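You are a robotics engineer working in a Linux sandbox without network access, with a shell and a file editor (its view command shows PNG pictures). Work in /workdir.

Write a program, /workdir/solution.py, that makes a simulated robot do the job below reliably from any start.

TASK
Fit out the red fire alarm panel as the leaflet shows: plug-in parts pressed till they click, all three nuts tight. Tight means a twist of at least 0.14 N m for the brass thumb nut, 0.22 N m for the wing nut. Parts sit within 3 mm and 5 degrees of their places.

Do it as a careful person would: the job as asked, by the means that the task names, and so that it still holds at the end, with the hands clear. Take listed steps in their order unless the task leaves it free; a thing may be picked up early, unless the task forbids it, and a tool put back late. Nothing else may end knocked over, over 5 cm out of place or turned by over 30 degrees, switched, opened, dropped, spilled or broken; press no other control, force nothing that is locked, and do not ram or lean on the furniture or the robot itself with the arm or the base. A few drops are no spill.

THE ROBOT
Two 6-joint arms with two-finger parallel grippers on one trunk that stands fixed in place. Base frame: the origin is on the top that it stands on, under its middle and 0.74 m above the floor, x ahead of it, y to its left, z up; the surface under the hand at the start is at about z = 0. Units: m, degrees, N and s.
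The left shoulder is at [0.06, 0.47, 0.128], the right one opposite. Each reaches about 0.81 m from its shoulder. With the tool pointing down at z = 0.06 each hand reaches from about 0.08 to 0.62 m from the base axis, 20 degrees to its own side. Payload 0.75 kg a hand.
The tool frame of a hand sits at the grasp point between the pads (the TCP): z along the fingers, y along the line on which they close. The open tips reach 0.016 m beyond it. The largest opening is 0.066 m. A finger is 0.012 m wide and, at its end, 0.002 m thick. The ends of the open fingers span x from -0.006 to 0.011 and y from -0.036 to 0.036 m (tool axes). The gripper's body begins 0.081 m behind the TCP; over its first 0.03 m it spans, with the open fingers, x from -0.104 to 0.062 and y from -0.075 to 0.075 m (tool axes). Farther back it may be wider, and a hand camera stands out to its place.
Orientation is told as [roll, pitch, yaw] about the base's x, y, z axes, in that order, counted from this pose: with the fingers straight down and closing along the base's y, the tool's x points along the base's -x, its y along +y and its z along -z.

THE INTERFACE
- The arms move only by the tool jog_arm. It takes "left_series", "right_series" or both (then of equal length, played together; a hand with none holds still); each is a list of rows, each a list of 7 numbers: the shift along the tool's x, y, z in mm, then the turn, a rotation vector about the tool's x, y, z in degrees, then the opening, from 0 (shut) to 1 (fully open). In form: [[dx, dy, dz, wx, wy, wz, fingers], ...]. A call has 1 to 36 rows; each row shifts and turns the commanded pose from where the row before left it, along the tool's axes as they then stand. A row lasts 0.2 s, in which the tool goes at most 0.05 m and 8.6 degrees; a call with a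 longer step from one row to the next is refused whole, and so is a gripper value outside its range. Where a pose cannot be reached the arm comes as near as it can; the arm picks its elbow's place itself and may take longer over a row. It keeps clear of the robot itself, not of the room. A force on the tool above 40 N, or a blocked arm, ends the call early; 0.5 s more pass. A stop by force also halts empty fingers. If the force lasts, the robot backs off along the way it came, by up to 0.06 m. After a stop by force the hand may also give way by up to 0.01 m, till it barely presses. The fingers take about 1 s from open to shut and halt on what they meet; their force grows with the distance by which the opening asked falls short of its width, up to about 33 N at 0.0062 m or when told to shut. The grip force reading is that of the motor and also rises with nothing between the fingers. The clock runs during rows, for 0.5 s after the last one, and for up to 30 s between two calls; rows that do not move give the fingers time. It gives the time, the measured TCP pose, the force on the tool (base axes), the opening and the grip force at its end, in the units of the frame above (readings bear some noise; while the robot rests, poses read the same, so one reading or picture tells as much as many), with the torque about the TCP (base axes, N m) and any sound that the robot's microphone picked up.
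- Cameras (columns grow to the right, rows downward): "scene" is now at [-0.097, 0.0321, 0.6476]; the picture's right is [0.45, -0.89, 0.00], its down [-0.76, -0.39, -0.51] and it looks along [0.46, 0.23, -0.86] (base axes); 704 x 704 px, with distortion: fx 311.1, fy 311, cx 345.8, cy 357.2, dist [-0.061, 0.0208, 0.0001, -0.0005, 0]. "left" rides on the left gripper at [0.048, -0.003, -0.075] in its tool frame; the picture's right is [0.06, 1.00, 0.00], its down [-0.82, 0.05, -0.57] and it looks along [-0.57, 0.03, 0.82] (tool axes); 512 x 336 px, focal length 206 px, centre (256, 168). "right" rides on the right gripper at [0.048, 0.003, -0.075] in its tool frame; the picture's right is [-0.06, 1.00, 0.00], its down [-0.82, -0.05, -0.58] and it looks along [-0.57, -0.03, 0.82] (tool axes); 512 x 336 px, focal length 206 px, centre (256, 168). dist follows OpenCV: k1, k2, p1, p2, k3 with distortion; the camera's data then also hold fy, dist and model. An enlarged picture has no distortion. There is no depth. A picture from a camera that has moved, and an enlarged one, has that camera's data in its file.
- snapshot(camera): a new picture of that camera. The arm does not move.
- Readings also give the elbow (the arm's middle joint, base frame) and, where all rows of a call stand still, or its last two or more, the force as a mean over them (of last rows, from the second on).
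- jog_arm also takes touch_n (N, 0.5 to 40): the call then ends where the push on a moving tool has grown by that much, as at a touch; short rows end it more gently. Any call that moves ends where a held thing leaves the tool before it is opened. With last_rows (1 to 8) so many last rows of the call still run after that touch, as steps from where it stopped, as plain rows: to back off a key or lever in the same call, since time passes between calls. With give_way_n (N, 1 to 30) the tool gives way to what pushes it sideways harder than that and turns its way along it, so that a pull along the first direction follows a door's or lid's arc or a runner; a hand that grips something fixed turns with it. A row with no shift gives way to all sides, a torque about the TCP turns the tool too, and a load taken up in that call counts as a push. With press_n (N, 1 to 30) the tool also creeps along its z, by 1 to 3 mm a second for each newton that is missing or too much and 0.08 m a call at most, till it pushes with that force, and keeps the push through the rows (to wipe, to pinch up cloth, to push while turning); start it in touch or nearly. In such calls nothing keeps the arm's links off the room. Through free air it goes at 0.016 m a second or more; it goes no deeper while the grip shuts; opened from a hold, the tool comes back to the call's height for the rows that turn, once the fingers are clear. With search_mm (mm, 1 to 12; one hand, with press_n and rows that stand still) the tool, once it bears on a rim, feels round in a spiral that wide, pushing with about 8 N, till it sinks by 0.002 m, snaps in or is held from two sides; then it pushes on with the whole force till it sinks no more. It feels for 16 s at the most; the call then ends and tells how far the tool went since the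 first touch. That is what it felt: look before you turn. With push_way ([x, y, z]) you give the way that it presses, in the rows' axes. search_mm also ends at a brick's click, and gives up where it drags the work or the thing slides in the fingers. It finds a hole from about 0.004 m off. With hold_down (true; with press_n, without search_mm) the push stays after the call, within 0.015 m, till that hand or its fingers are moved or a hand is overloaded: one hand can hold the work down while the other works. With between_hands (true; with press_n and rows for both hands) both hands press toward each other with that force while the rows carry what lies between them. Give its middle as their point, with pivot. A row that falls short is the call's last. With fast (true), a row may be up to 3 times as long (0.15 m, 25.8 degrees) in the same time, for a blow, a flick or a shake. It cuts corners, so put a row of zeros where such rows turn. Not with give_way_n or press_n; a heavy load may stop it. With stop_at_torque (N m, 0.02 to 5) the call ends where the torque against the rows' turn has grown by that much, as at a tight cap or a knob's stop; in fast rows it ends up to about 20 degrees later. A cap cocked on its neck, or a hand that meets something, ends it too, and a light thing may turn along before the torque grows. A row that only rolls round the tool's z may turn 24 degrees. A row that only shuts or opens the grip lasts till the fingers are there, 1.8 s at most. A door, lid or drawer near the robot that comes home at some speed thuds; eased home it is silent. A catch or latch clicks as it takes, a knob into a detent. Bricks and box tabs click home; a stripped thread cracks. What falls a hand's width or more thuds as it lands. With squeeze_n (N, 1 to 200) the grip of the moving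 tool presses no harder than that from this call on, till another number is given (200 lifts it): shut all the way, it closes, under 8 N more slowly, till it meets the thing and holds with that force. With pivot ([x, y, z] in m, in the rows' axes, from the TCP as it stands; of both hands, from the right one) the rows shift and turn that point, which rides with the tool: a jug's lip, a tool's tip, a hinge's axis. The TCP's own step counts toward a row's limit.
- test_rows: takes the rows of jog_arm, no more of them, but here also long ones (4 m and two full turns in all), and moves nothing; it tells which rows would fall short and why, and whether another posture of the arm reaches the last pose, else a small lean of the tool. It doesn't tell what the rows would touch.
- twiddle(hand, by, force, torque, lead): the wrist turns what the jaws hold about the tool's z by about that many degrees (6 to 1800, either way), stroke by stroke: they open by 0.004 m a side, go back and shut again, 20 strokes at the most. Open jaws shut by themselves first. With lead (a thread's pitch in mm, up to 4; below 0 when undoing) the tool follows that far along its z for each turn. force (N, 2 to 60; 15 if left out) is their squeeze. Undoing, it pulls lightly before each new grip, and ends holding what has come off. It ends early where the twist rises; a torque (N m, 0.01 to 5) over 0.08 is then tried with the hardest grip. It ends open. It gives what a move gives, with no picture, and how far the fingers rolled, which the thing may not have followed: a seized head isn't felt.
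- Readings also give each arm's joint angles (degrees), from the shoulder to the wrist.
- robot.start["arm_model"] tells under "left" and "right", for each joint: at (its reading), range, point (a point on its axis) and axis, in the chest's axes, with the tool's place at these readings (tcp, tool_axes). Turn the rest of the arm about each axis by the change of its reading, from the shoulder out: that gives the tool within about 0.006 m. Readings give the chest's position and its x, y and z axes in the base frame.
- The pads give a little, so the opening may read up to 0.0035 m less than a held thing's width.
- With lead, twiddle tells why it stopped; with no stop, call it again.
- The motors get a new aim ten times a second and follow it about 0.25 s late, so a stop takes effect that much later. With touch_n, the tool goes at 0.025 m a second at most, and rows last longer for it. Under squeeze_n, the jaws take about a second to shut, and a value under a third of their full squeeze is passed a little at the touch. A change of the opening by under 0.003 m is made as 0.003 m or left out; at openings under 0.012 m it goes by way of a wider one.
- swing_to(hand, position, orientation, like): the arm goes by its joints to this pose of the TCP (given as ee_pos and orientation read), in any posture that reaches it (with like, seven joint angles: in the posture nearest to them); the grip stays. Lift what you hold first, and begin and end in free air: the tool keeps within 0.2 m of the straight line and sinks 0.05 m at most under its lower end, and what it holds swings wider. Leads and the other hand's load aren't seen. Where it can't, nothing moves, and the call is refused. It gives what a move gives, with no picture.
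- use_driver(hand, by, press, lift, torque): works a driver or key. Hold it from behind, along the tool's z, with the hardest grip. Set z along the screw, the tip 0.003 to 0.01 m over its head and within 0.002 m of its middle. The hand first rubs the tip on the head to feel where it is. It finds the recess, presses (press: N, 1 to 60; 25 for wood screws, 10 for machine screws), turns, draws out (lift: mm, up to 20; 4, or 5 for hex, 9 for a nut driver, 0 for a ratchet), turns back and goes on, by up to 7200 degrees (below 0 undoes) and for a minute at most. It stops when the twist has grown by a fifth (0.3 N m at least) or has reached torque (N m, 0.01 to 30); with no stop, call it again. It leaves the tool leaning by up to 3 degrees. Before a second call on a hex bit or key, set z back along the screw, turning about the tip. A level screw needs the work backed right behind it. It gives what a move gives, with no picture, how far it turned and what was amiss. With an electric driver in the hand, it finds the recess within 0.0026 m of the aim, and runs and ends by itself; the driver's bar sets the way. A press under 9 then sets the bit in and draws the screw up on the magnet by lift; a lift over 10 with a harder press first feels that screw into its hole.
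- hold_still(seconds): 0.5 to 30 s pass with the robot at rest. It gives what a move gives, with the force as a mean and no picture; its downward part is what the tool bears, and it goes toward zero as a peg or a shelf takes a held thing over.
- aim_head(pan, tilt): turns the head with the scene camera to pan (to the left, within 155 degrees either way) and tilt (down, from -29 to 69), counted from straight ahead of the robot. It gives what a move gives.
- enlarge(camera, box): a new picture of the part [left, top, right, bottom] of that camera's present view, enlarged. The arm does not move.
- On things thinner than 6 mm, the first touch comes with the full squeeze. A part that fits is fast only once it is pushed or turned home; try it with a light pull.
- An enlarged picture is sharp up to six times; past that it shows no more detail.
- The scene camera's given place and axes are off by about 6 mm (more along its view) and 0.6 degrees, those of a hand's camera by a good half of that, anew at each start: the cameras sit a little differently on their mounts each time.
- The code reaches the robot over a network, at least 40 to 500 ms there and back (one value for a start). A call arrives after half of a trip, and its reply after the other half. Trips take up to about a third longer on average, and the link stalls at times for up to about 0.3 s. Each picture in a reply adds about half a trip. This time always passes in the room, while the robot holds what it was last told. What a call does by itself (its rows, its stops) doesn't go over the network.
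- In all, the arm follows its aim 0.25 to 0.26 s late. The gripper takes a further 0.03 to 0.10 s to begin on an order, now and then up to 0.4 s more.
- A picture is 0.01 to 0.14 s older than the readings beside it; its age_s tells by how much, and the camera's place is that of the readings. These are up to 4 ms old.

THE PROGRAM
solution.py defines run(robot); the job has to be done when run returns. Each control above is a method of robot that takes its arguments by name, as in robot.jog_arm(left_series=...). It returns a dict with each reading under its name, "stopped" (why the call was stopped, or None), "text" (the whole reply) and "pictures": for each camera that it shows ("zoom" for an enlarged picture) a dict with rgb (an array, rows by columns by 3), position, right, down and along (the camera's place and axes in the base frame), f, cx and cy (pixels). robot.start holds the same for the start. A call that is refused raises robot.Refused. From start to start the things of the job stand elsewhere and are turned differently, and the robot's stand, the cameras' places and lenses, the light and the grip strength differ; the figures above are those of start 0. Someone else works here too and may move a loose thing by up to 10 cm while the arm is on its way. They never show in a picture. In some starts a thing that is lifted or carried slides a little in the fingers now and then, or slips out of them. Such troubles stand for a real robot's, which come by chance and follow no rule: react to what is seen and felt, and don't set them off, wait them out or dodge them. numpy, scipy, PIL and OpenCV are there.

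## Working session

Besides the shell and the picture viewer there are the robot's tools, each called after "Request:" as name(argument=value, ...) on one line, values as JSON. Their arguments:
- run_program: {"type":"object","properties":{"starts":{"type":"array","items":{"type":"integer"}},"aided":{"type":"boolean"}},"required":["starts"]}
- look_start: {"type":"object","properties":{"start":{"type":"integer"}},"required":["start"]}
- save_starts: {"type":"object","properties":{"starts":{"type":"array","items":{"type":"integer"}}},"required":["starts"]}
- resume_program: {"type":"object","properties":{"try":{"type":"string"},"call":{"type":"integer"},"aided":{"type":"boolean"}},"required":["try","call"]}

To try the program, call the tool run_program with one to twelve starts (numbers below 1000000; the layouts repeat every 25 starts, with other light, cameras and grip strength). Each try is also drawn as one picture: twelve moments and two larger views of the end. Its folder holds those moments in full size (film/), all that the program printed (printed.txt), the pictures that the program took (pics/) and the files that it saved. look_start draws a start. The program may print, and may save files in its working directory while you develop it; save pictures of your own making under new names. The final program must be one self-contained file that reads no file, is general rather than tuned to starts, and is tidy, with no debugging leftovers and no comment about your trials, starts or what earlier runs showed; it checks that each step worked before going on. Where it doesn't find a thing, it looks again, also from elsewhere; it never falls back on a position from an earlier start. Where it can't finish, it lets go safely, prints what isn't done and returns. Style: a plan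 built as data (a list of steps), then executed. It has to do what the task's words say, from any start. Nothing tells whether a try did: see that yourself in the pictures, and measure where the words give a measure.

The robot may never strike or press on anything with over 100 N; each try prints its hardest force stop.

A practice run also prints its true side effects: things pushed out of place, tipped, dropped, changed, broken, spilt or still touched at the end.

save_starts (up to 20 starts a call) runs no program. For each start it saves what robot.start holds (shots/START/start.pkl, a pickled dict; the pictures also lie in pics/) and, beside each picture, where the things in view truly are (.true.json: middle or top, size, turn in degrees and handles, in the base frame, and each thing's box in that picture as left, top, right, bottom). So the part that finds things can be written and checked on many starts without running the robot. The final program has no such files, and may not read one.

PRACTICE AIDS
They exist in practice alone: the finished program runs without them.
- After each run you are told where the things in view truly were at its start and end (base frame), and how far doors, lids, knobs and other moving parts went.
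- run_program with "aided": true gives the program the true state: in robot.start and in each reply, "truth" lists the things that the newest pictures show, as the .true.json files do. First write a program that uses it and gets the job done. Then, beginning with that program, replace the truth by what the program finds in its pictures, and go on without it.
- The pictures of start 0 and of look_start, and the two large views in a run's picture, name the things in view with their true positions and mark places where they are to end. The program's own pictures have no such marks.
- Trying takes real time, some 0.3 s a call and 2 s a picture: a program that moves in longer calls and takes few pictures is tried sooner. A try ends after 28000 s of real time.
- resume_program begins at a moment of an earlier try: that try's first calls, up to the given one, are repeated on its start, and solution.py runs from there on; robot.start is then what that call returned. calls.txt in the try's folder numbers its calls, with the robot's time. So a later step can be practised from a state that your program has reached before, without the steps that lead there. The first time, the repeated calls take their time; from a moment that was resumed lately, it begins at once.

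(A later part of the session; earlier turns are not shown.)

```bash
cd /workdir && cat src/d_vision.py src/i_survey.py
```

```text
# ---------------------------------------------------------------------------
# Vision: shapes are matched to the edges of pictures.
# ---------------------------------------------------------------------------

def tone(rgb):
    """Colours on a scale where equal ratios look about equally far apart."""
    return np.log(np.asarray(rgb, np.float32) + np.float32(22))


def edge_maps(tones, faint):
    """How much edge there is in each of eight directions; a slope as small as faint counts half."""
    gx, gy = cv2.Scharr(tones, -1, 1, 0) / 32, cv2.Scharr(tones, -1, 0, 1) / 32
    xx, xy, yy = (gx * gx).sum(2), (gx * gy).sum(2), (gy * gy).sum(2)
    strength = np.hypot(xx - yy, 2 * xy)
    strength = strength / (strength + np.float32(faint) ** 2)
    angle = np.arctan2(2 * xy, xx - yy)
    maps = [strength * np.maximum(np.cos(angle - np.float32(k * math.pi / 4)), 0) ** 2 for k in range(8)]
    return [cv2.GaussianBlur(m, (0, 0), 0.7) for m in maps]


def camera_pose(picture):
    axes = np.stack([picture["right"], picture["down"], picture["along"]], 1)
    return pose(picture["position"], Rotation.from_matrix(axes).as_matrix())


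class View:
    """A picture without distortion, its camera's pose, and (shape, pose) pairs that may hide things in it."""

    def __init__(self, picture, T=None, screens=()):
        self.rgb = np.asarray(picture["rgb"])
        self.height, self.width = self.rgb.shape[:2]
        self.f = picture["f"]
        self.centre = np.array([picture["cx"], picture["cy"]]) - 0.5
        self.T = camera_pose(picture) if T is None else T
        self.screens = list(screens)
        self.reading = None

    @property
    @functools.lru_cache(maxsize=4)
    def tones(self):
        return cv2.GaussianBlur(tone(self.rgb), (0, 0), 0.8)

    def grain(self):
        steps = np.linalg.norm(self.tones[::4, 2::4] - self.tones[::4, :-2:4], axis=2) / 2
        return max(float(np.median(steps)), 0.003)

    def pixels(self, points):
        q = (np.asarray(points) - self.T[:3, 3]) @ self.T[:3, :3]
        return self.centre + self.f * q[..., :2] / np.maximum(q[..., 2:], 1e-3)

    def depth(self, points):
        return (np.asarray(points) - self.T[:3, 3]) @ self.T[:3, 2]

    def rays(self, pixels):
        flat = (np.asarray(pixels) - self.centre) / self.f
        return np.concatenate([flat, np.ones_like(flat[..., :1])], -1) @ self.T[:3, :3].T

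    def on_level(self, pixels, z):
        rays = self.rays(pixels)
        return self.T[:3, 3] + rays * ((z - self.T[2, 3]) / rays[..., 2:])

    def inside(self, pixels, margin=3):
        return ((pixels > margin) & (pixels < np.array([self.width, self.height]) - 1 - margin)).all(-1)

    def sample(self, image, pixels):
        grid = np.asarray(pixels, np.float32)
        grid = grid if grid.ndim == 3 else grid[:, None]
        values = cv2.remap(image, grid[..., 0], grid[..., 1], cv2.INTER_LINEAR, borderMode=cv2.BORDER_REPLICATE)
        return values if np.ndim(pixels) == 3 else values[:, 0]

    def cast(self, pixels, bodies):
        """What each pixel would show: depth, number of the body and of its solid, colour and face normal."""
        count = len(pixels)
        depth, which, part = np.full(count, 9.0), np.full(count, -1), np.full(count, -1)
        colour, normal = np.zeros((count, 3)), np.zeros((count, 3))
        rays = self.rays(pixels)
        for number, (shape, T) in enumerate(bodies):
            corners = apply(T, shape.boxes)
            spots = self.pixels(corners)
            low, high = spots.min(1), spots.max(1)
            ray, solid = np.nonzero((pixels[:, :1] > low[:, 0]) & (pixels[:, :1] < high[:, 0])
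                                    & (pixels[:, 1:] > low[:, 1]) & (pixels[:, 1:] < high[:, 1]))
            if not len(ray):
                continue
            eye = apply(inverse(T), self.T[:3, 3])
            outside = (shape.planes[..., :3] @ eye + shape.planes[..., 3])[solid]
            rate = np.einsum("ijk,ik->ij", shape.planes[solid, :, :3], rays[ray] @ T[:3, :3])
            reach = -outside / np.where(np.abs(rate) < 1e-9, 1e-9, rate)
            entering = np.where(rate <= -1e-9, reach, -9.0)
            face, near = entering.argmax(1), entering.max(1)
            hit = (near < np.where(rate > -1e-9, reach, 9.0).min(1)) & (near > 0) & (near < depth[ray])
            order = np.flatnonzero(hit)[np.argsort(-near[hit])]
            ray, solid = ray[order], solid[order]
            depth[ray], which[ray], part[ray] = near[order], number, solid
            colour[ray] = shape.colours[solid, face[order]]
            normal[ray] = shape.planes[solid, face[order], :3] @ T[:3, :3].T
        return depth, which, part, colour, normal

    @functools.lru_cache(maxsize=2)
    def slope(self, scale):
        """The edge maps at a reduced size."""
        small = cv2.resize(self.tones, None, fx=1 / scale, fy=1 / scale, interpolation=cv2.INTER_AREA)
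        return edge_maps(small, 0.012 + 2.5 * self.grain / scale)


class Outline:
    """The edge points of a shape that a view should show, with the change of colour across each."""

    def __init__(self, view, shape, T, others=(), most=700):
        R = T[:3, :3]
        eye = apply(inverse(T), view.T[:3, 3])
        sight = unit(eye - shape.points)
        front_a, front_b = (sight * shape.face_a).sum(1) > 0, (sight * shape.face_b).sum(1) > 0
        bend = (shape.face_a * shape.face_b).sum(1)
        points = apply(T, shape.points)
        pixels = view.pixels(points)
        wanted = (front_a ^ front_b) | (front_a & front_b & (bend < 0.9))
        wanted &= view.inside(pixels) & (view.depth(points) > 0.02) & (np.abs((sight * shape.along).sum(1)) < 0.97)
        index = np.flatnonzero(wanted)
        if len(index) > 2 * most:
            index = index[np.linspace(0, len(index) - 1, 2 * most).astype(int)]
        points, pixels = points[index], pixels[index]
        along = unit(view.pixels(points + shape.along[index] @ R.T * 1e-4) - pixels)
        across = np.c_[-along[:, 1], along[:, 0]]
        bodies = [(shape, T), *others, *view.screens]
        probes = np.vstack([pixels - 1.3 * across, pixels + 1.3 * across, pixels])
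        depth, which, _, colour, normal = (a.reshape(3, len(index), *a.shape[1:]) for a in view.cast(probes, bodies))
        own = view.depth(points)
        shown = (depth[2] > own - 0.4 * MM) & (depth[:2] > own * (1 - 8 / view.f) - MM).all(0)
        shown &= (which <= len(others)).all(0)
        shades = tone(colour * (0.62 + 0.38 * np.clip(normal[..., 2:], -0.5, 1)))
        change = shades[1] - shades[0]
        bare = (which[:2] < 0).any(0)
        hue = shades - shades.mean(2, keepdims=True)
        change[bare] = (hue[1] - hue[0])[bare]
        shown &= bare | (np.abs(change).max(1) > 0.01) | ((normal[0] * normal[1]).sum(1) < 0.9)
        shown &= (which[:2] >= 0).any(0)
        index = index[shown]
        outward = unit(shape.face_a[index] + shape.face_b[index])
        limb = unit(np.cross(sight[index], shape.along[index]))
        limb *= np.sign((limb * outward).sum(1))[:, None]
        bulge = np.where((front_a ^ front_b)[index, None], limb, outward)
        inward = (shape.face_a[index] + shape.face_b[index]) / np.maximum(1 + bend[index, None], 0.5)
        self.index = index
        self.points = apply(T, shape.points[index] + shape.bevel[index, None] * (bulge - inward))
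        self.pixels, self.across, self.change = view.pixels(self.points), across[shown], change[shown]
        self.weight = np.where(bare | (np.abs(change).max(1) > 0.2), 1.0, 0.6)[shown]
        self.view = view

    def measure(self, reach):
        """Finds the picture's edges across each point, up to so many pixels away."""
        view = self.view
        steps = np.arange(-reach - 2, reach + 3.0)
        line = self.pixels[:, None] + steps[:, None] * self.across[:, None]
        side = 1.5 * self.across[:, None, ::-1] * (1, -1)
        profile = sum(view.sample(view.tones, line + k * side) for k in (-1, 0, 1)) / 3
        slope = (profile[:, 2:] - profile[:, :-2]) / 2
        size = np.linalg.norm(slope, axis=2)
        before, here, after = size[:, :-2], size[:, 1:-1], size[:, 2:]
        peak = (here > before) & (here >= after)
        self.offsets = steps[2:-2] + np.clip(0.5 * (after - before) / np.maximum(2 * here - before - after, 1e-6), -1, 1)
        agree = (slope[:, 1:-1] * unit(self.change)[:, None]).sum(2) / (here + 1e-6)
        hue = self.change - self.change.mean(1, keepdims=True)
        despite_glare = (slope[:, 1:-1] * unit(hue)[:, None]).sum(2) / (0.35 * here + 0.01)
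        agree = np.where(np.linalg.norm(hue, axis=1, keepdims=True) > 0.3, np.maximum(agree, despite_glare), agree)
        trust = 0.95 * np.minimum(np.linalg.norm(self.change, axis=1) / 0.7, 1)[:, None]
        clear = here ** 2 / (here ** 2 + (0.006 + 2 * view.grain) ** 2) * (0.6 + 0.4 * here / (here + 0.1))
        self.votes = peak * clear * (1 - trust * np.clip(0.6 - agree, 0, 1))

    def rates(self, about):
        """Pixels across the edge for each of the six parts of a step of the shape."""
        view = self.view
        flat = (self.pixels - view.centre) / view.f
        push = np.c_[self.across, -(flat * self.across).sum(1)] @ view.T[:3, :3].T
        push *= (view.f / view.depth(self.points))[:, None]
        return np.c_[push, np.cross(self.points - about, push)]

    def match(self, moved, spread):
        """The likeliest edge offset for each point, and the faith in it."""
        odds = self.votes * np.exp(-0.5 * ((self.offsets - moved[:, None]) / spread) ** 2)
        total = odds.sum(1)
        return (odds * self.offsets).sum(1) / (total + 1e-9), self.weight * total / (total + 0.25)

    def agreement(self, moved, spread=1.0):
        return (self.votes * np.exp(-0.5 * ((self.offsets - moved[:, None]) / spread) ** 2)).max(1)


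def doubt(position, angle, axes=None):
    """The stiffness that holds a fit to its guess, from the likely errors along and about each axis."""
    stiffness = np.diag(1 / np.r_[np.broadcast_to(position, 3), np.broadcast_to(angle, 3)] ** 2)
    frame = np.kron(np.eye(2), np.eye(3) if axes is None else axes[:3, :3])
    return frame @ stiffness @ frame.T


class Fit:
    """A pose found in pictures: score is the share of the expected edges that are there."""

    def __init__(self, T, score=0.0, count=0, stiffness=None):
        self.T, self.score, self.count, self.stiffness = T, score, count, stiffness


def refine(views, shape, T, stiffness, others=(), spreads=(3.0, 1.5, 0.9), guess=None):
    """Moves a shape (or one shape for each view) till its edges lie on those of the views."""
    guess = T if guess is None else guess
    shapes = shape if isinstance(shape, list) else [shape] * len(views)
    fit = Fit(T)
    for spread in spreads:
        outlines = [o for o in (Outline(v, s, T, others) for v, s in zip(views, shapes)) if len(o.points)]
        if sum(len(o.points) for o in outlines) < 8:
            return Fit(T)
        for outline in outlines:
            outline.measure(int(2.5 * spread + 2))
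        rates = [o.rates(T[:3, 3]) for o in outlines]
        step, away = np.zeros(6), difference(T, guess)
        for _ in range(5):
            seen, pull = np.zeros((6, 6)), -stiffness @ away
            for outline, J in zip(outlines, rates):
                offset, faith = outline.match(J @ step, spread)
                faith = faith / (0.5 + spread) ** 2
                seen, pull = seen + (J.T * faith) @ J, pull + J.T @ (faith * offset)
            step = np.linalg.solve(seen + stiffness, pull)
        T = nudged(T, step)
        weights = np.concatenate([o.weight for o in outlines])
        agree = np.concatenate([o.agreement(J @ step) for o, J in zip(outlines, rates)])
        fit = Fit(T, float(agree @ weights / weights.sum()), len(weights), seen)
    return fit


def search(view, shape, poses, reach, others=(), grain=0.7 * MM, keep=3, level=True):
    """Slides each pose over the view by up to reach; gives the best few as (score, pose)."""
    found = []
    for T in poses:
        middle = apply(T, shape.middle)
        size = view.f / max(float(view.depth(middle)), 0.02)
        scale = int(np.clip(round(grain * size), 1, 10))
        outline = Outline(view, shape, T, others, most=160)
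        if len(outline.points) < 8:
            continue
        maps = view.slope(scale)
        span = max(1, int(reach * size / scale))
        spots = np.rint((outline.pixels + 0.5) / scale - 0.5).astype(int)
        ways = np.rint(np.arctan2(outline.across[:, 1], outline.across[:, 0]) * 8 / math.pi).astype(int) % 8
        total = np.zeros((2 * span + 1, 2 * span + 1), np.float32)
        height, width = maps[0].shape
        for (u, v), way, weight in zip(spots, ways, outline.weight):
            left, top = max(u - span, 0), max(v - span, 0)
            patch = maps[way][top:min(v + span + 1, height), left:min(u + span + 1, width)]
            top, left = top - v + span, left - u + span
            total[top:top + patch.shape[0], left:left + patch.shape[1]] += np.float32(weight) * patch
        total /= outline.weight.sum()
        for _ in range(min(keep, 2)):
            v, u = np.unravel_index(total.argmax(), total.shape)
            pixel = view.pixels(middle) + scale * np.array([u - span, v - span])
            there = view.on_level(pixel, middle[2]) if level else view.T[:3, 3] + view.rays(pixel) * view.depth(middle)
            found.append((float(total[v, u]), pose(there - middle) @ T))
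            total[max(v - 3, 0):v + 4, max(u - 3, 0):u + 4] = 0
    return sorted(found, key=lambda f: -f[0])[:keep]


def mark_evidence(view, marked, T, others):
    """Above nothing where a view shows the marks that a block in this pose would show, below where it lacks them."""
    corners = view.pixels(apply(T, marked.boxes[0]))
    pixels = np.stack(np.meshgrid(*np.linspace(corners.min(0), corners.max(0), 70).T), -1).reshape(-1, 2)
    pixels = pixels[view.inside(pixels)]
    depth, which, part, _, normal = view.cast(pixels, [(marked, T), *others, *view.screens])
    local = apply(inverse(T), view.T[:3, 3] + view.rays(pixels) * depth[:, None])
    inner = (which == 0) & ((np.abs(local - marked.middle) > marked.size / 2 - 1.3 * MM).sum(1) < 2)
    tones, evidence = view.sample(view.tones, pixels), 0.0
    for face in (T[:3, 2], -T[:3, 1]):
        marks, plain = (inner & (normal @ face > 0.9) & wanted for wanted in (part > 0, part == 0))
        if min(marks.sum(), plain.sum()) > 15:
            oddness = np.linalg.norm(tones - np.median(tones[plain], axis=0), axis=1)
            evidence += np.clip(oddness[marks].mean() - 0.6 * oddness[plain].mean() - 0.1, -0.1, 0.1) * min(marks.sum() / 60, 1)
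    return evidence


# ---------------------------------------------------------------------------
# Finding things: pictures are laid onto a map of the bench, on which colour and edges tell where to look closer.
# ---------------------------------------------------------------------------

SUPPORTS, FACING_ROBOT = (MAT, REST, CASE, BOARD), (LEAFLET, NEIGHBOUR)
WORKPLACE_HALF_WIDTH = 0.57
ROBOT_BLOCKS = blocks(np.eye(4), spans([span(5, 0, 100, 100, 0, 15), span(-20, 0, 100, 66, 0, 250)]
                                       + [span(60, y, *size) for y in (-470, 470)
                                          for size in ((204, 130, 0, 12), (130, 204, 0, 12), (124, 124, 0, 100))]))


class Thing:
    """One thing on the bench. T is its pose, or None while that is not known."""

    def __init__(self, kind):
        self.kind, self.T = kind, None
        self.way_up_known, self.examined, self.fitted = False, False, False
        self.holder, self.grasp, self.width = None, None, 0
        self.last_seen, self.misses = None, []

    def doubt(self):
        """It was not seen where it should be: it is looked at once more if it had been examined, else sought."""
        if not self.examined:
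            self.misses.append(self.middle)
            self.last_seen, self.T = self.middle, None
        self.examined = False

    @property
    def middle(self):
        return apply(self.T, self.kind.middle)

    @property
    def body(self):
        return self.kind.shape, self.T

    @property
    def blocks(self):
        return blocks(self.T, self.kind.hull)


def placed(things):
    return [thing for thing in things if thing.T is not None and not thing.holder]


def bodies_near(things, point, reach=0.07):
    return [t.body for t in placed(things) if norm(t.middle - point) < reach + norm(t.kind.size) / 2]


def ground_at(things, point):
    """The height of what a loose part at this spot would lie on."""
    levels = [0.0]
    for thing in placed(things):
        if thing.kind in SUPPORTS and (np.abs(apply(inverse(thing.T), point)[:2]) < thing.kind.hull[0, 3:5]).all():
            levels.append(thing.T[2, 3] + 2 * thing.kind.hull[0, 5])
    return max(levels)


class Survey:
    CELL, LEVEL, CORNER, CELLS = 1.5 * MM, 0.01, np.array([-0.02, -0.64]), (489, 999)
    GOOD, SURE = 0.33, 0.52

    def __init__(self, views, things):
        self.views, self.things = views, things
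        self.points = self.point(np.moveaxis(np.indices(self.CELLS, np.float32), 0, -1))
        self.source, margin = np.full(self.CELLS, -1, np.int8), np.zeros(self.CELLS, np.float32)
        tones = np.zeros((*self.CELLS, 3), np.float32)
        for i, view in enumerate(views):
            pixels = view.pixels(self.points)
            inside = np.minimum(pixels, np.array([view.width, view.height]) - 1 - pixels).min(2)
            better = (inside > margin) & (view.depth(self.points) > 0.03)
            tones[better], margin[better], self.source[better] = view.sample(view.tones, pixels)[better], inside[better], i
        self.seen = cv2.erode((self.source >= 0).astype(np.uint8), np.ones((5, 5))) > 0
        self.edges = edge_maps(tones, 0.012 + views[0].grain)
        bare = self.seen & ~self.covered(placed(things)) & (np.abs(self.points[..., 0] - 0.3) < 0.25)
        self.bench = np.median(tones[bare if bare.any() else self.seen], axis=0)
        self.tints = self.tint(tones)

    def point(self, cells):
        flat = self.CORNER.astype(np.float32) + np.float32(self.CELL) * cells
        return np.concatenate([flat, np.full_like(flat[..., :1], self.LEVEL)], -1)

    def tint(self, tones):
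        return (tones - self.bench) @ np.array([[1 / 3, 1, 0], [1 / 3, -1, 1], [1 / 3, 0, -1]], np.float32)

    def paint(self, outlines, filled):
        """The cells onto which the cameras see these sets of points."""
        result = np.zeros(self.CELLS, bool)
        for i, view in enumerate(self.views):
            mask, eye = np.zeros(self.CELLS, np.uint8), view.T[:3, 3]
            for points in outlines:
                flat = eye + (points - eye) * ((eye[2] - self.LEVEL) / np.maximum(eye[2] - points[:, 2:], 0.05))
                cells = np.rint((flat[:, :2] - self.CORNER) / self.CELL).astype(np.int32)
                if filled:
                    cv2.fillConvexPoly(mask, cv2.convexHull(cells[:, ::-1]), 1)
                else:
                    mask[tuple(cells[((cells >= 0) & (cells < self.CELLS)).all(1)].T)] = 1
            result |= (self.source == i) & (mask if filled else cv2.dilate(mask, np.ones((4, 4)))).astype(bool)
        return result

    def covered(self, things):
        return self.paint(corners_of(np.vstack([ROBOT_BLOCKS, *(thing.blocks for thing in things)])), True)

    def enclosure(self, free):
        """How far each cell is ringed, at the distance of a small part's outline, by edges."""
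        sides = []
        for k, edges in enumerate(self.edges):
            way = np.array([math.cos(k * math.pi / 8), math.sin(k * math.pi / 8)])

            def stroke(start, end):
                ends = (tuple(int(round(v)) for v in 11 + at) for at in (start, end))
                return cv2.line(np.zeros((23, 23), np.uint8), *ends, 1)

            along = stroke(3 * way[::-1] * (1, -1), 3 * way[::-1] * (-1, 1))[8:15, 8:15].astype(np.float32)
            edges = cv2.filter2D(edges * free, -1, along / along.sum())
            sides.append([cv2.dilate(edges, stroke(4 * sign * way, 10.5 * sign * way), borderValue=0) for sign in (-1, 1)])
        rings = [(sum(four) - np.maximum.reduce(four)) / 3 for four in (sides[k] + sides[k + 4] for k in range(4))]
        return cv2.GaussianBlur(np.maximum.reduce(rings), (0, 0), 2)

    def oddness(self, free):
        """How much each cell differs from the bench, or from the flat thing, that lies beneath it."""
        zones, result = np.zeros(self.CELLS, np.int8), np.zeros(self.CELLS, np.float32)
        for i, thing in enumerate((t for t in placed(self.things) if t.kind in SUPPORTS), 1):
            zones[self.paint(corners_of(thing.blocks[:1]), True)] = i
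        for i in np.unique(zones[free]):
            plain = zone = free & (zones == i)
            for limit in (0.3, 0.12, 0.12):
                share = cv2.blur(plain.astype(np.float32), (45, 45))[..., None] + 1e-4
                change = np.linalg.norm(self.tints - cv2.blur(self.tints * plain[..., None], (45, 45)) / share, axis=2)
                plain = zone & (change < limit)
            result[zone] = (change ** 4 / (change ** 4 + 0.11 ** 4))[zone]
        return result

    @staticmethod
    def likeness(kind, tints):
        leeway = np.array([kind.tint[3], *[0.06 + 0.17 * norm(kind.tint[1:3])] * 2], np.float32)
        return np.exp(-0.5 * (((tints - kind.tint[:3].astype(np.float32)) / leeway) ** 2).sum(-1))

    def cue(self, kind, free):
        """For each cell, how likely a thing of this kind is there, and for a flat one how it would be turned."""
        alike, texture = self.likeness(kind, self.tints), np.maximum.reduce(self.edges)
        if kind.size.max() < CARD.size.max():
            unlined = ~self.paint([apply(t.T, t.kind.shape.points) for t in placed(self.things) if t.kind in SUPPORTS], False)
            odd = np.abs(cv2.GaussianBlur(alike * self.oddness(free & unlined), (0, 0), 6))
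            return np.sqrt(odd) * (self.enclosure(free & unlined) + 0.01) * free, None
        if kind in (SUPPLY, DISPLAY, BATTERY, CARD):
            marks = np.sqrt(alike) * texture if kind in (SUPPLY, DISPLAY) else alike
            return cv2.GaussianBlur(marks * free, (0, 0), kind.size.max() / 5 / self.CELL) * free, None
        marks = np.where(free, texture if kind is LEAFLET else np.sqrt(alike), 0.3 * (kind is REST))
        coarse = cv2.resize(marks, None, fx=1 / 3, fy=1 / 3, interpolation=cv2.INTER_AREA)
        half = kind.size[:2] * (1, 2.8 if kind is LEAFLET else 1) / 2
        reach = int(norm(half + 0.02) / self.CELL / 3)
        grid = np.moveaxis(np.indices((2 * reach + 1,) * 2) - reach, 0, -1) * 3 * self.CELL
        yaws, matches = (np.arange(-98, -81, 4) if kind in FACING_ROBOT else np.arange(0, 180, 4)) * DEG, []
        for yaw in yaws:
            beyond = (np.abs(grid @ turn(z=yaw)[:2, :2]) - half).max(2)
            template = (beyond < 0) - 1.0 * ((beyond > 0) & (beyond < 0.02))
            matches.append(cv2.filter2D(coarse, -1, template.astype(np.float32), borderType=cv2.BORDER_CONSTANT))
        return tuple(cv2.resize(m, self.CELLS[::-1], interpolation=cv2.INTER_NEAREST)
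                     for m in (np.max(matches, 0), yaws[np.argmax(matches, 0)]))

    def best_views(self, point):
        return sorted(self.views, key=lambda v: -np.min([p := v.pixels(point), (v.width, v.height) - p]))

    def settle(self, kind, T, others):
        """Fits a thing from a rough pose; its score counts edges and colour."""
        radius = norm(kind.size) / 2
        views = self.best_views(apply(T, kind.middle))[:1 if radius < 0.1 else 2]
        tips = 4 * DEG if kind is BOARD or radius < 0.045 else 0.4 * DEG
        stiffness = doubt((0.01, 0.01, 6 * MM if kind is BOARD else 1.5 * MM), (tips, tips, 0.2))
        fit = refine(views, kind.shape, T, stiffness, others, (4, 2.2, 1.3) if radius < 0.06 else (9, 5, 2.5, 1.3))
        spots = apply(fit.T, kind.middle + kind.size * np.random.default_rng(0).uniform(-0.45, 0.45, (150, 3)))
        pixels = views[0].pixels(spots)
        pixels = pixels[views[0].inside(pixels)]
        pixels = pixels[views[0].cast(pixels, [(kind.shape, fit.T), *others])[1] == 0]
        alike = self.likeness(kind, self.tint(views[0].sample(views[0].tones, pixels))) if len(pixels) > 20 else [0]
        fit.score *= min(1.0, float(np.percentile(alike, 75)) / 0.5) ** 0.5
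        return fit

    def locate(self, kind, spot, view, rests, yaw=None):
        """The best fit of a thing near a spot of the map, lying in any of these ways."""
        others = [] if kind is CASE else bodies_near(self.things, spot)
        radius, poses = norm(kind.size) / 2, []
        for rest in rests:
            ground = 8 * MM if kind is BOARD else 0 if yaw is not None else ground_at(self.things, spot)
            height = apply(kind.resting(rest, 0, 0, ground), kind.middle)[2]
            x, y, _ = view.on_level(view.pixels(spot), min(height, 0.015) if kind in SUPPORTS else height)
            whole = 360 / max(kind.turns if abs(rest[2, 2]) > 0.9 else 1, 2 if kind.marked or kind in FACING_ROBOT else 1)
            if yaw is None:
                yaws = np.arange(0, whole, 15 if radius < 0.03 else 10) * DEG
            else:
                yaws = yaw + np.add.outer(np.arange(0, whole, 180), (-3, 0, 3)).ravel() * DEG
            poses += [kind.resting(turn(z=a) @ rest, x, y, ground) for a in yaws]
        reach = min(12 * MM + 0.3 * radius, 0.03)
        starts = search(view, kind.shape, poses, reach, others, max(0.9 * MM, radius / 40), keep=4 if yaw is None else 2)
        starts = [T for score, T in starts if score > 0.8 * starts[0][0]]
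        if kind is BOARD:
            starts = [T @ turn(y=a * DEG) for T in starts[:1] for a in (0, 7, -7)] + starts[1:]
        return max((self.settle(kind, T, others) for T in starts), key=lambda f: f.score, default=Fit(None))

    def confirm(self, thing):
        """Checks that a thing is still about where it was; forgets its place if it is not."""
        kind, view, T, thing.T = thing.kind, self.best_views(thing.middle)[0], thing.T, None
        others = [] if kind in SUPPORTS else bodies_near(self.things, T[:3, 3])
        starts = search(view, kind.shape, [T], 5 * MM + 0.06 * kind.size.max(), others, 1.2 * MM, keep=1)
        fit = self.settle(kind, starts[0][1], others) if starts else Fit(None)
        if fit.score > self.GOOD:
            thing.T = fit.T

    def spots(self, kind, anywhere):
        """Where to look for a thing of this kind, the likeliest first: (point, view, yaw)."""
        beneath = () if kind in SUPPORTS else SUPPORTS if anywhere else (MAT, REST)
        free = self.seen & ~self.covered([t for t in placed(self.things) if t.kind not in beneath])
        for centre in [t for t in placed(self.things) if t.kind in (CASE, LEAFLET) and kind is not NEIGHBOUR][-1:]:
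            free &= np.abs(self.points[..., 1] - centre.T[1, 3]) < WORKPLACE_HALF_WIDTH
        cue, yaws = self.cue(kind, free)
        apart = int(np.clip(0.3 * kind.size.max(), 0.012, 0.035) / self.CELL)
        if yaws is None:
            cue = cue * (cue == cv2.dilate(cue, np.ones((apart, apart))))
        while cue.max() > 0:
            cell = np.unravel_index(cue.argmax(), cue.shape)
            cv2.circle(cue, (int(cell[1]), int(cell[0])), apart, 0, -1)
            yield self.points[cell].astype(float), self.views[self.source[cell]], None if yaws is None else yaws[cell]

    def find(self, thing, least_score, anywhere=False):
        """Looks for a thing where and how it mostly lies, or else in every way."""
        kind, best = thing.kind, Fit(None, least_score)
        enough = 0.44 if kind in (*SUPPORTS, NEIGHBOUR) else self.SURE
        rests = kind.rests if anywhere or kind in (THUMB_NUT, WING_NUT) else kind.rests[:1]
        for spot, view, yaw in itertools.islice(self.spots(kind, anywhere), 9 if anywhere else 5):
            fit = self.locate(kind, spot, view, rests, yaw)
            if fit.score > best.score:
                middle = apply(fit.T, kind.middle)
                fit.score -= 0.08 * sum(norm(p - middle) < 0.014 for p in thing.misses)
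                taken = any(norm(t.middle - middle) < 0.012 for t in placed(self.things) if t.kind not in SUPPORTS)
                best = fit if fit.score > best.score and not taken else best
            if best.T is not None and best.score > enough:
                break
        thing.T, thing.way_up_known, thing.examined = best.T, not kind.marked, False
```

```bash
cd /workdir && cat dev/trace.py dev/e13.py dev/replay.py dev/ed.py dev/show.py dev/tags.py; grep -n -i "hear" runs/016_start0/trace.txt | head -5
```

```text
import pickle,time,traceback,resource
np.set_printoptions(precision=1,suppress=True,linewidth=220)
U=np.r_[[1000]*3,[1/DEG]*3];LOG=[];TR=open('trace.txt','w');CALLS=[0];JOB=[None]
def tr(*a): print(*a,file=TR,flush=True)
def save(): pickle.dump(LOG,open('log.pkl','wb'));pickle.dump(JL,open('joints.pkl','wb'))
def state(): return [(t.kind.name,t.T,t.holder.side if t.holder else None,t.grasp,t.fitted) for t in JOB[0].things] if JOB[0] else []
def wrap(owner,name,after=None,before=None):
    f=getattr(owner,name)
    def g(*a,**k):
        b=before(*a,**k) if before else None
        r=f(*a,**k)
        if after: after(r,b,*a,**k)
        return r
    setattr(owner,name,g)
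def keep(view,b,arm,*a,**k):
    side=getattr(arm,'side','scene');view.no=len(LOG)
    LOG.append(dict(rgb=cv2.imencode('.jpg',view.rgb,[1,95])[1],f=view.f,cx=view.centre[0]+.5,cy=view.centre[1]+.5,T=view.T,reading=view.reading,side=side,
        tool=arm.tool if side!='scene' else None,opening=getattr(arm,'opening',None),before=state()))
wrap(Arm,'look',keep);wrap(Head,'look',keep)
def note(tag):
    LOG[-1]['tag']=tag;LOG[-1]['after']=state();return f'#{len(LOG)-1}'
def t_follow(r,b,A,path,push=None,**k):
    e=difference(A.tool,tool_pose(A.shoulder,path[-1]))*U
    tr(f"   {A.reply['clock']:.0f}s {A.side[0]} n={len(path)} d={difference(A.tool,b)[:3]*1000} err={e} F={A.force}",f'push={-push[-1][2]:.0f}' if push is not None else '',A.reply['stopped'] or '',[v for k,v in A.reply.items() if 'sound' in k or 'hear' in k] or '') if not k.get('quiet') and not (push is not None and len(path)==2 and abs(path[1][5]-path[0][5])>DEG) else 0
wrap(Arm,'follow',t_follow,lambda A,*a,**k:A.tool)
wrap(Arm,'grip',lambda r,b,A,j,**k:tr(f'   grip {j*1000:.0f} -> {A.opening*1000:.1f} {A.reply[A.side+"_gripper_force"]} moved {difference(A.tool,b)*U}',A.reply['stopped'] or ''),lambda A,*a,**k:A.tool)
FITS=[];_refine=refine
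def refine(*a,**k): FITS.append(_refine(*a,**k));return FITS[-1]
def mid(t,T): return T@pose(t.kind.middle)
wrap(Job,'sight',lambda r,b,J,A,t,*a,**k:tr('  sight',note('sight '+t.kind.name),[round(f.score,2) for f in FITS],difference(mid(t,t.T),mid(t,b))*U,'at',t.middle*1000,'low',round(apply(t.T,t.kind.corners)[:,2].min()*1000,1)),lambda J,A,t,*a,**k:(FITS.clear(),t.T)[1])
wrap(Job,'sight_held',lambda r,b,J,A,t,v:tr('  held',note('held '+t.kind.name),[round(f.score,2) for f in FITS],r.count,difference(t.grasp,b)*U,f'o={A.opening*1000:.1f}'),lambda J,A,t,v:(FITS.clear(),t.grasp)[1])
wrap(Job,'sight_panel',lambda r,b,J,v,base:tr('  panel',note('panel'),round(r.score,2),r.count,difference(r.T,b)*U),lambda J,v,base:base.T)
wrap(Job,'examine',lambda r,b,J,A,t,n:note('examined'))
_me=mark_evidence
def mark_evidence(*a): r=_me(*a);tr('   marks',round(r,3));return r
def t_route(r,b,J,step): tr(f' route {step.kind.name} {"".join(J.arms[a].side[0] for a,g in r.states)} cost {r.cost:.1f} w={r.width} cpu {time.process_time():.0f}')
wrap(Job,'route',t_route)
for n in('pick','set_down','insert','examine','park','survey','tighten','recover'):
    if hasattr(Job,n): wrap(Job,n,None,lambda J,*a,n=n,**k:tr(' *',n) if n!='park' else None)
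wrap(Job,'survey',lambda r,b,J,*a,**k:tr(' survey',note('survey'),'missing',[t.kind.name for t in J.things if t.T is None][:6]))
wrap(Job,'__init__',lambda r,b,J,robot:JOB.__setitem__(0,J))
wrap(Calibration,'sight_case',lambda r,b,C,e,*a:tr('  cal',getattr(e,'side','head'),round(r.score,2),r.count))
wrap(Calibration,'sight_fingers',lambda r,b,C,A,*a:tr('  fingers',round(r.score,2),A.errors/np.r_[[MM]*3,[DEG]*8,[MM]*3,[DEG]*3]))
JL=[]
def t_send(r,b,A,rows,**k):
    if not r: tr('   !!',A.reply['stopped'],[(x,v) for x,v in A.reply.items() if 'reach' in x],A.tool[:3,3]*1000,A.joints/DEG)
wrap(Arm,'send',t_send)
wrap(Arm,'follow',lambda r,b,A,path,push=None,**k:JL.append((A.side,A.reply['clock'],b[0],b[1],A.reading,joint_angles(A.given_shoulder,A.aim),path[-1]-A.zeros,A.bias.copy(),A.aim_known and r,push is not None,k,A.reply[A.side+'_joint angles'],getattr(JOB[0].held_by(A),'kind',CASE).name)),lambda A,*a,**k:(A.reading,joint_angles(A.given_shoulder,A.aim)))
wrap(Arm,'roll',lambda r,b,A,a,*x,**k:tr(f'   roll {a/DEG:.1f} q6={A.joints[5]/DEG:.1f} tw={A.twist:.2f} lag={(joint_angles(A.given_shoulder,A.aim)[5]-A.reading[5])/DEG:.1f} o={A.opening*1000:.1f} d={difference(A.tool,b)[:3]*1000}',[v for k,v in A.reply.items() if 'sound' in k] or ''),lambda A,*a,**k:A.tool)
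wrap(Job,'sight_nut',lambda r,b,J,A,t,s:tr('  nut',note('nut'),[round(f.score,2) for f in FITS],(t.T-J.seat(s))[:3,3]*1000,round(difference(t.T,b)[5]/DEG,1)),lambda J,A,t,s:(FITS.clear(),t.T)[1])
wrap(Job,'enter',lambda r,b,J,t,s,u:tr('  entered h',round(J.height(t,s)*1000,1),'tilt',round(float(tilts(t.holder.tool))/DEG)))
wrap(Job,'let_go',None,lambda J,A,t,T:tr('  let go',difference(A.tool@t.grasp,T)*U))
def finish(): save();print(f'cpu {time.process_time():.0f} s, {resource.getrusage(0).ru_maxrss//1024} MB')
import os
def run(robot):
    J=Job(robot);k=int(os.getcwd().split('start')[-1].split('_')[0])%25
    try:
        J.prepare()
        for i in STEPS.get(k,range(20)):
            step=PLAN[i];tr('STEP',i,step.kind.name);bad=0
            for _ in range(25):
                try:
                    if J.advance(step): break
                except Trouble as t:
                    tr('TROUBLE',t);print(i,t);bad+=1;J.recover()
                    if bad>3 and not any(t.holder for t in J.things) or bad>4: break
            save()
            if any(t.holder for t in J.things): break
    except Exception: tr(traceback.format_exc());print(traceback.format_exc()[-300:])
    finish()
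STEPS={0:[0,1,3,4],1:[0,2,5,7],2:[0,9,11,12],3:[0,8,10,13],4:[14,15,16,17,18,19],5:[0,1,2,6],6:[14,15,16,17,18,19],7:[0,3,7,9],8:[0,1,12,14],9:[0,6,8,10]}
exec(open('/workdir/dev/show.py').read().split("if __name__")[0])
FITS=[];_refine=refine
def refine(*a,**k): FITS.append(_refine(*a,**k));return FITS[-1]
U=np.r_[[1000]*3,[1/DEG]*3]
class FakeArm:
    def __init__(s,p): s.p=p;s.side=p['side'];s.tool=p['tool'];s.opening=p['opening']
    def look(s,*a,**k): return view_of(s.p)
def job_at(p,key='before'):
    J=Job.__new__(Job);J.things=[];A=FakeArm(p)
    for n,T,h,g,f in p[key]:
        t=Thing(KINDS[n]);t.T,t.holder,t.grasp,t.fitted=T,(A if h else None),g,f;t.width=(p['opening'] or 0)/MM+1;J.things.append(t)
    J.case,J.board=J.of_kind(CASE)[0],J.of_kind(BOARD)[0];FITS.clear()
    return J,A
def central(J,p):
    v=view_of(p);return min([t for t in placed(J.things) if not t.fitted and t.kind not in(MAT,REST)],key=lambda t:norm(v.pixels(t.middle)-v.centre))
def out(ims,n=2):
    ims=ims+[0*ims[0]]*(-len(ims)%n);cv2.imwrite('/workdir/tmp/a.jpg',np.vstack([np.hstack(ims[i:i+n]) for i in range(0,len(ims),n)])[...,::-1],[1,90])
def sub(f,a,b):
    f='/workdir/'+(f if '/' in f else __import__('glob').glob('src/'+f+'_*.py',root_dir='/workdir')[0]);s=open(f).read();assert s.count(a)==1,(f,a,s.count(a));open(f,'w').write(s.replace(a,b))
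def between(f,a,b,new):
    """replaces from a up to (not including) b"""
    f='/workdir/'+(f if '/' in f else __import__('glob').glob('src/'+f+'_*.py',root_dir='/workdir')[0]);s=open(f).read();assert s.count(a)==1,(f,a,s.count(a));i=s.index(a);j=s.index(b,i+1) if b else len(s);open(f,'w').write(s[:i]+new+s[j:])
"""show.py RUN idx [idx..] [RUN idx..]; idx suffix: b=before state, n=no overlay; -> tmp/a.jpg"""
exec(open('/workdir/dev/lib.py').read())
KINDS={k.name:k for k in list(globals().values()) if isinstance(k,Kind)}
def bodies(p,key):
    out=[]
    for n,T,h,g,f in p.get(key,p['before']):
        if h==p['side'] and h: out.append((KINDS[n].shape,p['tool']@g))
        elif T is not None and not h and n not in('leaflet',): out.append((KINDS[n].shape,T))
    return out
def picture(p,mode=''):
    v=view_of(p);B=[] if 'n' in mode else [b for b in bodies(p,'before' if 'b' in mode else 'after') if v.inside(v.pixels(apply(b[1],b[0].points))).any()]
    im=draw(v,B,1);return cv2.resize(im,(512,336)) if im.shape[0]!=336 and 's' not in mode else im
if __name__=='__main__':
    ims=[]
    for a in sys.argv[1:]:
        if 'start' in a: L=load(a);continue
        i=int(a.rstrip('bns'));im=picture(L[i],a);cv2.putText(im,a+' '+L[i].get('tag',''),(4,14),0,.5,(255,255,0));ims.append(im)
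    n=2 if len(ims)<5 else 3;ims+=[0*ims[0]]*(-len(ims)%n)
    cv2.imwrite('/workdir/tmp/a.jpg',np.vstack([np.hstack(ims[i:i+n]) for i in range(0,len(ims),n)])[...,::-1],[1,90])
exec(open('/workdir/dev/lib.py').read())
L=load(sys.argv[1]);print(' '.join(f"{i}:{p.get('tag','')[:14].replace(' ','_')}" for i,p in enumerate(L) if i>38 and any(w in p.get('tag','') for w in sys.argv[2:] or [''])))
```

```bash
cd /workdir && grep -h -E "snap|pop|click|crack|thud" runs/016_start*/trace.txt | sed -E 's/.*F=/F=/' | cut -c1-150 | head -40; grep -rhi "hear" runs/016_start0/calls.txt | head -3; ls runs/016_start0 | head
```

```text
F=[ 5.4 -3.8 26.8] push=10  ['snap']
F=[ 7.4 -7.5 32. ] push=16  ['snap']
F=[-5.6 -2.8 33.9] push=16  ['snap']
F=[ 1.6  1.7 20.7] push=10  ['snap']
F=[-4.5 -6.  -7.9]   ['pop']
F=[13.2 14.2 25.2] push=10  ['snap']
F=[-4.  -4.5 -7.6]   ['pop']
F=[-2.5 -2.8 -3.7] push=16 stopped in row 3 (right hand): the force on the tool passed its limit at 40 N (the readings are from after the stop); the c
F=[ 3.8 -2.6 16.9] push=2  ['snap']
F=[-1.8 -3.3 -8.5]   ['pop']
F=[-1.4  0.2 15.9] push=2  ['snap']
F=[-0.4 -1.2 -8.2]   ['pop']
F=[ 1.3  2.1 14.8] push=2  ['snap']
F=[ 0.6 -0.1 -9.8]   ['pop']
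F=[ 3.8 -5.4 16.8] push=10  ['snap']
F=[-0.8  0.1 -8.8]   ['pop']
F=[-0.3  1.  13.8] push=2  ['snap']
F=[  0.9   0.3 -10.3]   ['pop']
F=[ 1.3 -0.6 24. ] push=10  ['snap']
F=[-2.1 20.9  2.8]   ['pop']
calls.txt
film
film.png
joints.pkl
log.pkl
pics
printed.txt
solution.py
trace.txt
```

```bash
cd /workdir && for k in 0 1 2 3 4 5 6 7 8 9; do echo "== $k"; grep -E "^STEP|TROUBLE" runs/016_start$k/trace.txt | cut -c1-90 | tr '\n' ';' ; echo; done
```

```text
== 0
STEP 0 circuit board;STEP 1 thumb nut;TROUBLE the thumb nut did not enter its seat;STEP 3 orange plug;TROUBLE the fingers did not get round the orange plug;TROUBLE the left arm was stopped: stopped in row 4 (left hand): the force on the tool pass;TROUBLE the left arm was stopped: stopped in row 2 (left hand): the force on the tool pass;TROUBLE no way to handle the orange plug;TROUBLE no way to handle the orange plug;
== 1
STEP 0 circuit board;STEP 2 thumb nut;TROUBLE the fingers did not get round the thumb nut;STEP 5 yellow plug;TROUBLE the yellow plug did not enter its seat;TROUBLE the yellow plug did not enter its seat;TROUBLE the left arm was stopped: stopped in row 3 (left hand): the force on the tool pass;TROUBLE the left arm was stopped: stopped in row 4 (left hand): the force on the tool pass;TROUBLE the left arm was stopped: stopped in row 2 (left hand): the force on the tool pass;
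== 2
STEP 0 circuit board;STEP 9 relay;TROUBLE the left arm was stopped: stopped in row 2 (left hand): the force on the tool pass;TROUBLE the left arm was stopped: stopped in row 2 (left hand): the force on the tool pass;TROUBLE the left arm was stopped: stopped in row 4 (left hand): the force on the tool pass;TROUBLE the left arm was stopped: stopped in row 3 (left hand): the force on the tool pass;TROUBLE the left arm was stopped: stopped in row 3 (left hand): the force on the tool pass;
== 3
STEP 0 circuit board;STEP 8 card;TROUBLE the left arm was stopped: stopped in row 4 (left hand): the force on the tool pass;TROUBLE the left arm was stopped: stopped in row 4 (left hand): the force on the tool pass;TROUBLE the left arm was stopped: stopped in row 4 (left hand): the force on the tool pass;TROUBLE the left arm was stopped: stopped in row 2 (left hand): the force on the tool pass;TROUBLE the left arm was stopped: stopped in row 4 (left hand): the force on the tool pass;
== 4
STEP 14 display;TROUBLE the right arm was stopped: stopped in row 3 (right hand): the force on the tool pa;TROUBLE the right arm was stopped: stopped in row 4 (right hand): the force on the tool pa;TROUBLE the display is not in the fingers;TROUBLE no way to handle the display;STEP 15 power supply;TROUBLE the fingers did not get round the power supply;TROUBLE the power supply is not where it was;TROUBLE the power supply is not where it was;TROUBLE no power supply is in sight;STEP 16 battery;TROUBLE the battery did not enter its seat;TROUBLE the battery did not go home;STEP 17 battery;STEP 18 strap;TROUBLE the strap did not go home;STEP 19 wing nut;TROUBLE the fingers missed the wing nut;TROUBLE the fingers missed the wing nut;TROUBLE the fingers missed the wing nut;TROUBLE the fingers missed the wing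 nut;
== 5
STEP 0 circuit board;STEP 1 thumb nut;STEP 2 thumb nut;TROUBLE the thumb nut is not where it was;TROUBLE the thumb nut is not where it was;TROUBLE the thumb nut is not where it was;TROUBLE the thumb nut is not where it was;STEP 6 white plug;TROUBLE the right arm was stopped: stopped in row 2 (right hand): the force on the tool pa;TROUBLE out of the right arm's reach;TROUBLE the right arm was stopped: stopped in row 3 (right hand): the force on the tool pa;TROUBLE the right arm was stopped: stopped in row 4 (right hand): the force on the tool pa;TROUBLE the right arm was stopped: stopped in row 3 (right hand): the force on the tool pa;
== 6
STEP 14 display;TROUBLE no way to handle the display;TROUBLE no way to handle the display;TROUBLE no way to handle the display;TROUBLE no way to handle the display;STEP 15 power supply;TROUBLE the right arm was stopped: stopped in row 4 (right hand): the force on the tool pa;TROUBLE the right arm was stopped: stopped in row 4 (right hand): the force on the tool pa;TROUBLE the right arm was stopped: stopped in row 4 (right hand): the force on the tool pa;TROUBLE the right arm was stopped: stopped in row 4 (right hand): the force on the tool pa;TROUBLE the right arm was stopped: stopped in row 3 (right hand): the force on the tool pa;
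== 7
STEP 0 circuit board;STEP 3 orange plug;TROUBLE the left arm was stopped: stopped in row 4 (left hand): the force on the tool pass;TROUBLE the left arm was stopped: stopped in row 4 (left hand): the force on the tool pass;TROUBLE the orange plug did not enter its seat;TROUBLE the left arm was stopped: stopped in row 4 (left hand): the force on the tool pass;TROUBLE the orange plug did not enter its seat;
== 8
STEP 0 circuit board;STEP 1 thumb nut;STEP 12 fuse;TROUBLE the fuse did not enter its seat;TROUBLE the left arm was stopped: stopped in row 4 (left hand): the force on the tool pass;TROUBLE the left arm was stopped: stopped in row 3 (left hand): the force on the tool pass;TROUBLE the left arm was stopped: stopped in row 4 (left hand): the force on the tool pass;TROUBLE the left arm was stopped: stopped in row 3 (left hand): the force on the tool pass;
== 9
STEP 0 circuit board;STEP 6 white plug;TROUBLE the left arm was stopped: stopped in row 3 (left hand): the force on the tool pass;TROUBLE the left arm was stopped: stopped in row 4 (left hand): the force on the tool pass;TROUBLE the left arm was stopped: stopped in row 4 (left hand): the force on the tool pass;TROUBLE the left arm was stopped: stopped in row 3 (left hand): the force on the tool pass;TROUBLE the left arm was stopped: stopped in row 3 (left hand): the force on the tool pass;
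```

```bash
cd /workdir && awk '/^STEP 18/{f=1} f' runs/016_start4/trace.txt | grep -v -E "^   [0-9]+s" | cut -c1-170 | head -70
```

```text
STEP 18 strap
 route strap l cost 2.9 w=33 cpu 52
 * examine
  sight #113 [0.87, 0.87, 0.87, 0.83] [-0.8  0.6  0.8  0.   0.4  0.1] at [502.2  37.5   6.2] low 0.2
 route strap l cost 2.8 w=33 cpu 53
 * pick
  sight #114 [0.86, 0.86, 0.86, 0.81] [ 0.2  0.8  1.1  0.2 -0.1  0. ] at [502.4  38.3   7.3] low 1.0
  sight #115 [0.81, 0.79] [-0.1 -0.5 -0.9 -0.2  0.1 -0. ] at [502.2  37.8   6.5] low 0.3
   grip 0 -> 32.3 32.2 moved [-0.1 -0.4 -0.6 -0.1  0.1 -0.3] 
  held #116 [0.79] 187 [ 0.4  0.5 -0.6 -0.1  0.2 -0.4] o=32.3
 route strap l cost 0.7 w=33 cpu 53
 * insert
  held #117 [0.79] 189 [ 0.2  0.1 -0.3 -0.9  0.   0.1] o=32.3
  panel #117 0.6 263 [ 0.1  0.5 -0.   0.1 -0.   0.1]
  held #118 [0.78] 189 [ 0.  -0.  -0.1 -0.   0.   0. ] o=32.3
  panel #118 0.58 514 [-0.  -0.2  0.   0.  -0.1  0. ]
  held #119 [0.79] 189 [-0.1  0.   0.   0.1 -0.  -0. ] o=32.3
  panel #119 0.57 485 [-0.1 -0.   0.1 -0.   0.  -0.1]
  held #120 [0.75] 189 [ 0.  0.  0.  0.  0. -0.] o=32.3
  panel #120 0.58 476 [ 0.1  0.  -0.   0.  -0.   0.1]
  entered h -3.8 tilt 14
  held #121 [0.65] 185 [-1.7 -0.2 -4.3  0.4 -4.6  0.1] o=32.3
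TROUBLE the strap did not go home
 * recover
 route strap l cost 0.6 w=33 cpu 55
 * insert
  held #122 [0.69] 185 [-0.2 -0.   0.  -0.  -0.2  0. ] o=32.3
  panel #122 0.53 222 [-0.2 -0.3 -0.1  0.  -0.   0.1]
  held #123 [0.66] 187 [ 0.7  0.  -0.4  0.  -1.  -0.2] o=32.3
  panel #123 0.55 427 [-0.  -0.   0.1  0.  -0.  -0. ]
  entered h -0.9 tilt 9
  held #124 [0.6] 187 [-0.3 -0.1 -1.9  0.1 -1.5  0.2] o=32.3
  let go [-0.9  2.7  1.  -1.2  0.3  0.4]
   grip 40 -> 40.3 0.0 moved [-0.1  0.4  0.  -0.  -0.  -0.2] 
STEP 19 wing nut
 route wing nut r cost 4.6 w=35.5 cpu 56
 * examine
  sight #126 [0.67, 0.67, 0.67, 0.6] [-0.5  3.1  1.7  2.4  0.2  0.4] at [ 510.5 -425.5    9.2] low 1.7
 route wing nut r cost 3.8 w=35.5 cpu 57
 * pick
  sight #127 [0.69, 0.7, 0.7, 0.65] [ 0.3  0.4 -1.6 -0.5  1.4  0.4] at [ 510.8 -425.1    7.7] low 0.2
  sight #128 [0.67, 0.64] [ 0.1  0.1 -0.2  0.1 -0.1 -0.1] at [ 510.9 -425.     7.5] low -0.0
   grip 0 -> 34.7 31.9 moved [ 0.   0.1 -1.1 -0.1  0.1 -0.1] 
  held #129 [0.68] 104 [ 0.1  0.  -0.  -0.  -0.6 -0.2] o=34.7
 route wing nut r cost 1.1 w=35.5 cpu 57
 * insert
  held #130 [0.78] 106 [ 0.1  0.  -0.1 -0.3  0.8 -0.1] o=34.7
  panel #130 0.67 268 [ 0.  -0.1  0.5  0.   0.  -0. ]
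  held #131 [0.74] 106 [ 0.2  0.  -0.2  0.   0.2 -0. ] o=34.7
  panel #131 0.63 366 [-0.  -0.2 -0.   0.1  0.1  0. ]
  held #132 [0.74] 106 [-0.1  0.   0.2 -0.2 -0.  -0.1] o=34.7
  panel #132 0.61 367 [-0.1  0.1 -0.1 -0.   0.   0. ]
  entered h 7.2 tilt 45
  held #133 [0.71] 104 [ 0.1  0.1 -0.2 -0.  -0.2 -0.1] o=34.7
  let go [ 0.   0.4  0.   0.  -0.4  0.2]
   grip 42 -> 42.6 0.1 moved [ 0.6  0.3  1.  -0.  -0.2  0.1] 
 * tighten
  nut #134 [0.67] [ 0.4 -0.7  6.8] -0.0
   roll -0.3 q6=-154.5 tw=-0.06 lag=-0.6 o=43.6 d=[-0.2 -0.9  0.4] 
   grip 0 -> 12.9 31.7 moved [-0.1 -0.2 -2.2 -0.  -0.  -0.1] 
   grip 42 -> 42.9 0.2 moved [-0.   0.1 -0.3  0.1 -0.  -0. ] 
TROUBLE the fingers missed the wing nut
 * recover
 * tighten
  nut #135 [0.39, 0.71, 0.71, 0.68] [ 0.2 -0.9  7.1] 159.6
   roll 20.6 q6=-134.3 tw=0.06 lag=0.4 o=42.9 d=[-0.   0.1  0.7] 
   grip 0 -> 2.0 31.7 moved [ 0.1  0.  -1.9 -0.1 -0.1  0. ] 
   grip 42 -> 41.9 0.0 moved [ 0.  -0.   0.1 -0.1  0.   0. ] 
TROUBLE the fingers missed the wing nut
 * recover
```

```bash
cd /workdir && python3 dev/show.py 016_start4 125 126 127 128 129 130
```

```text
(no output)
```

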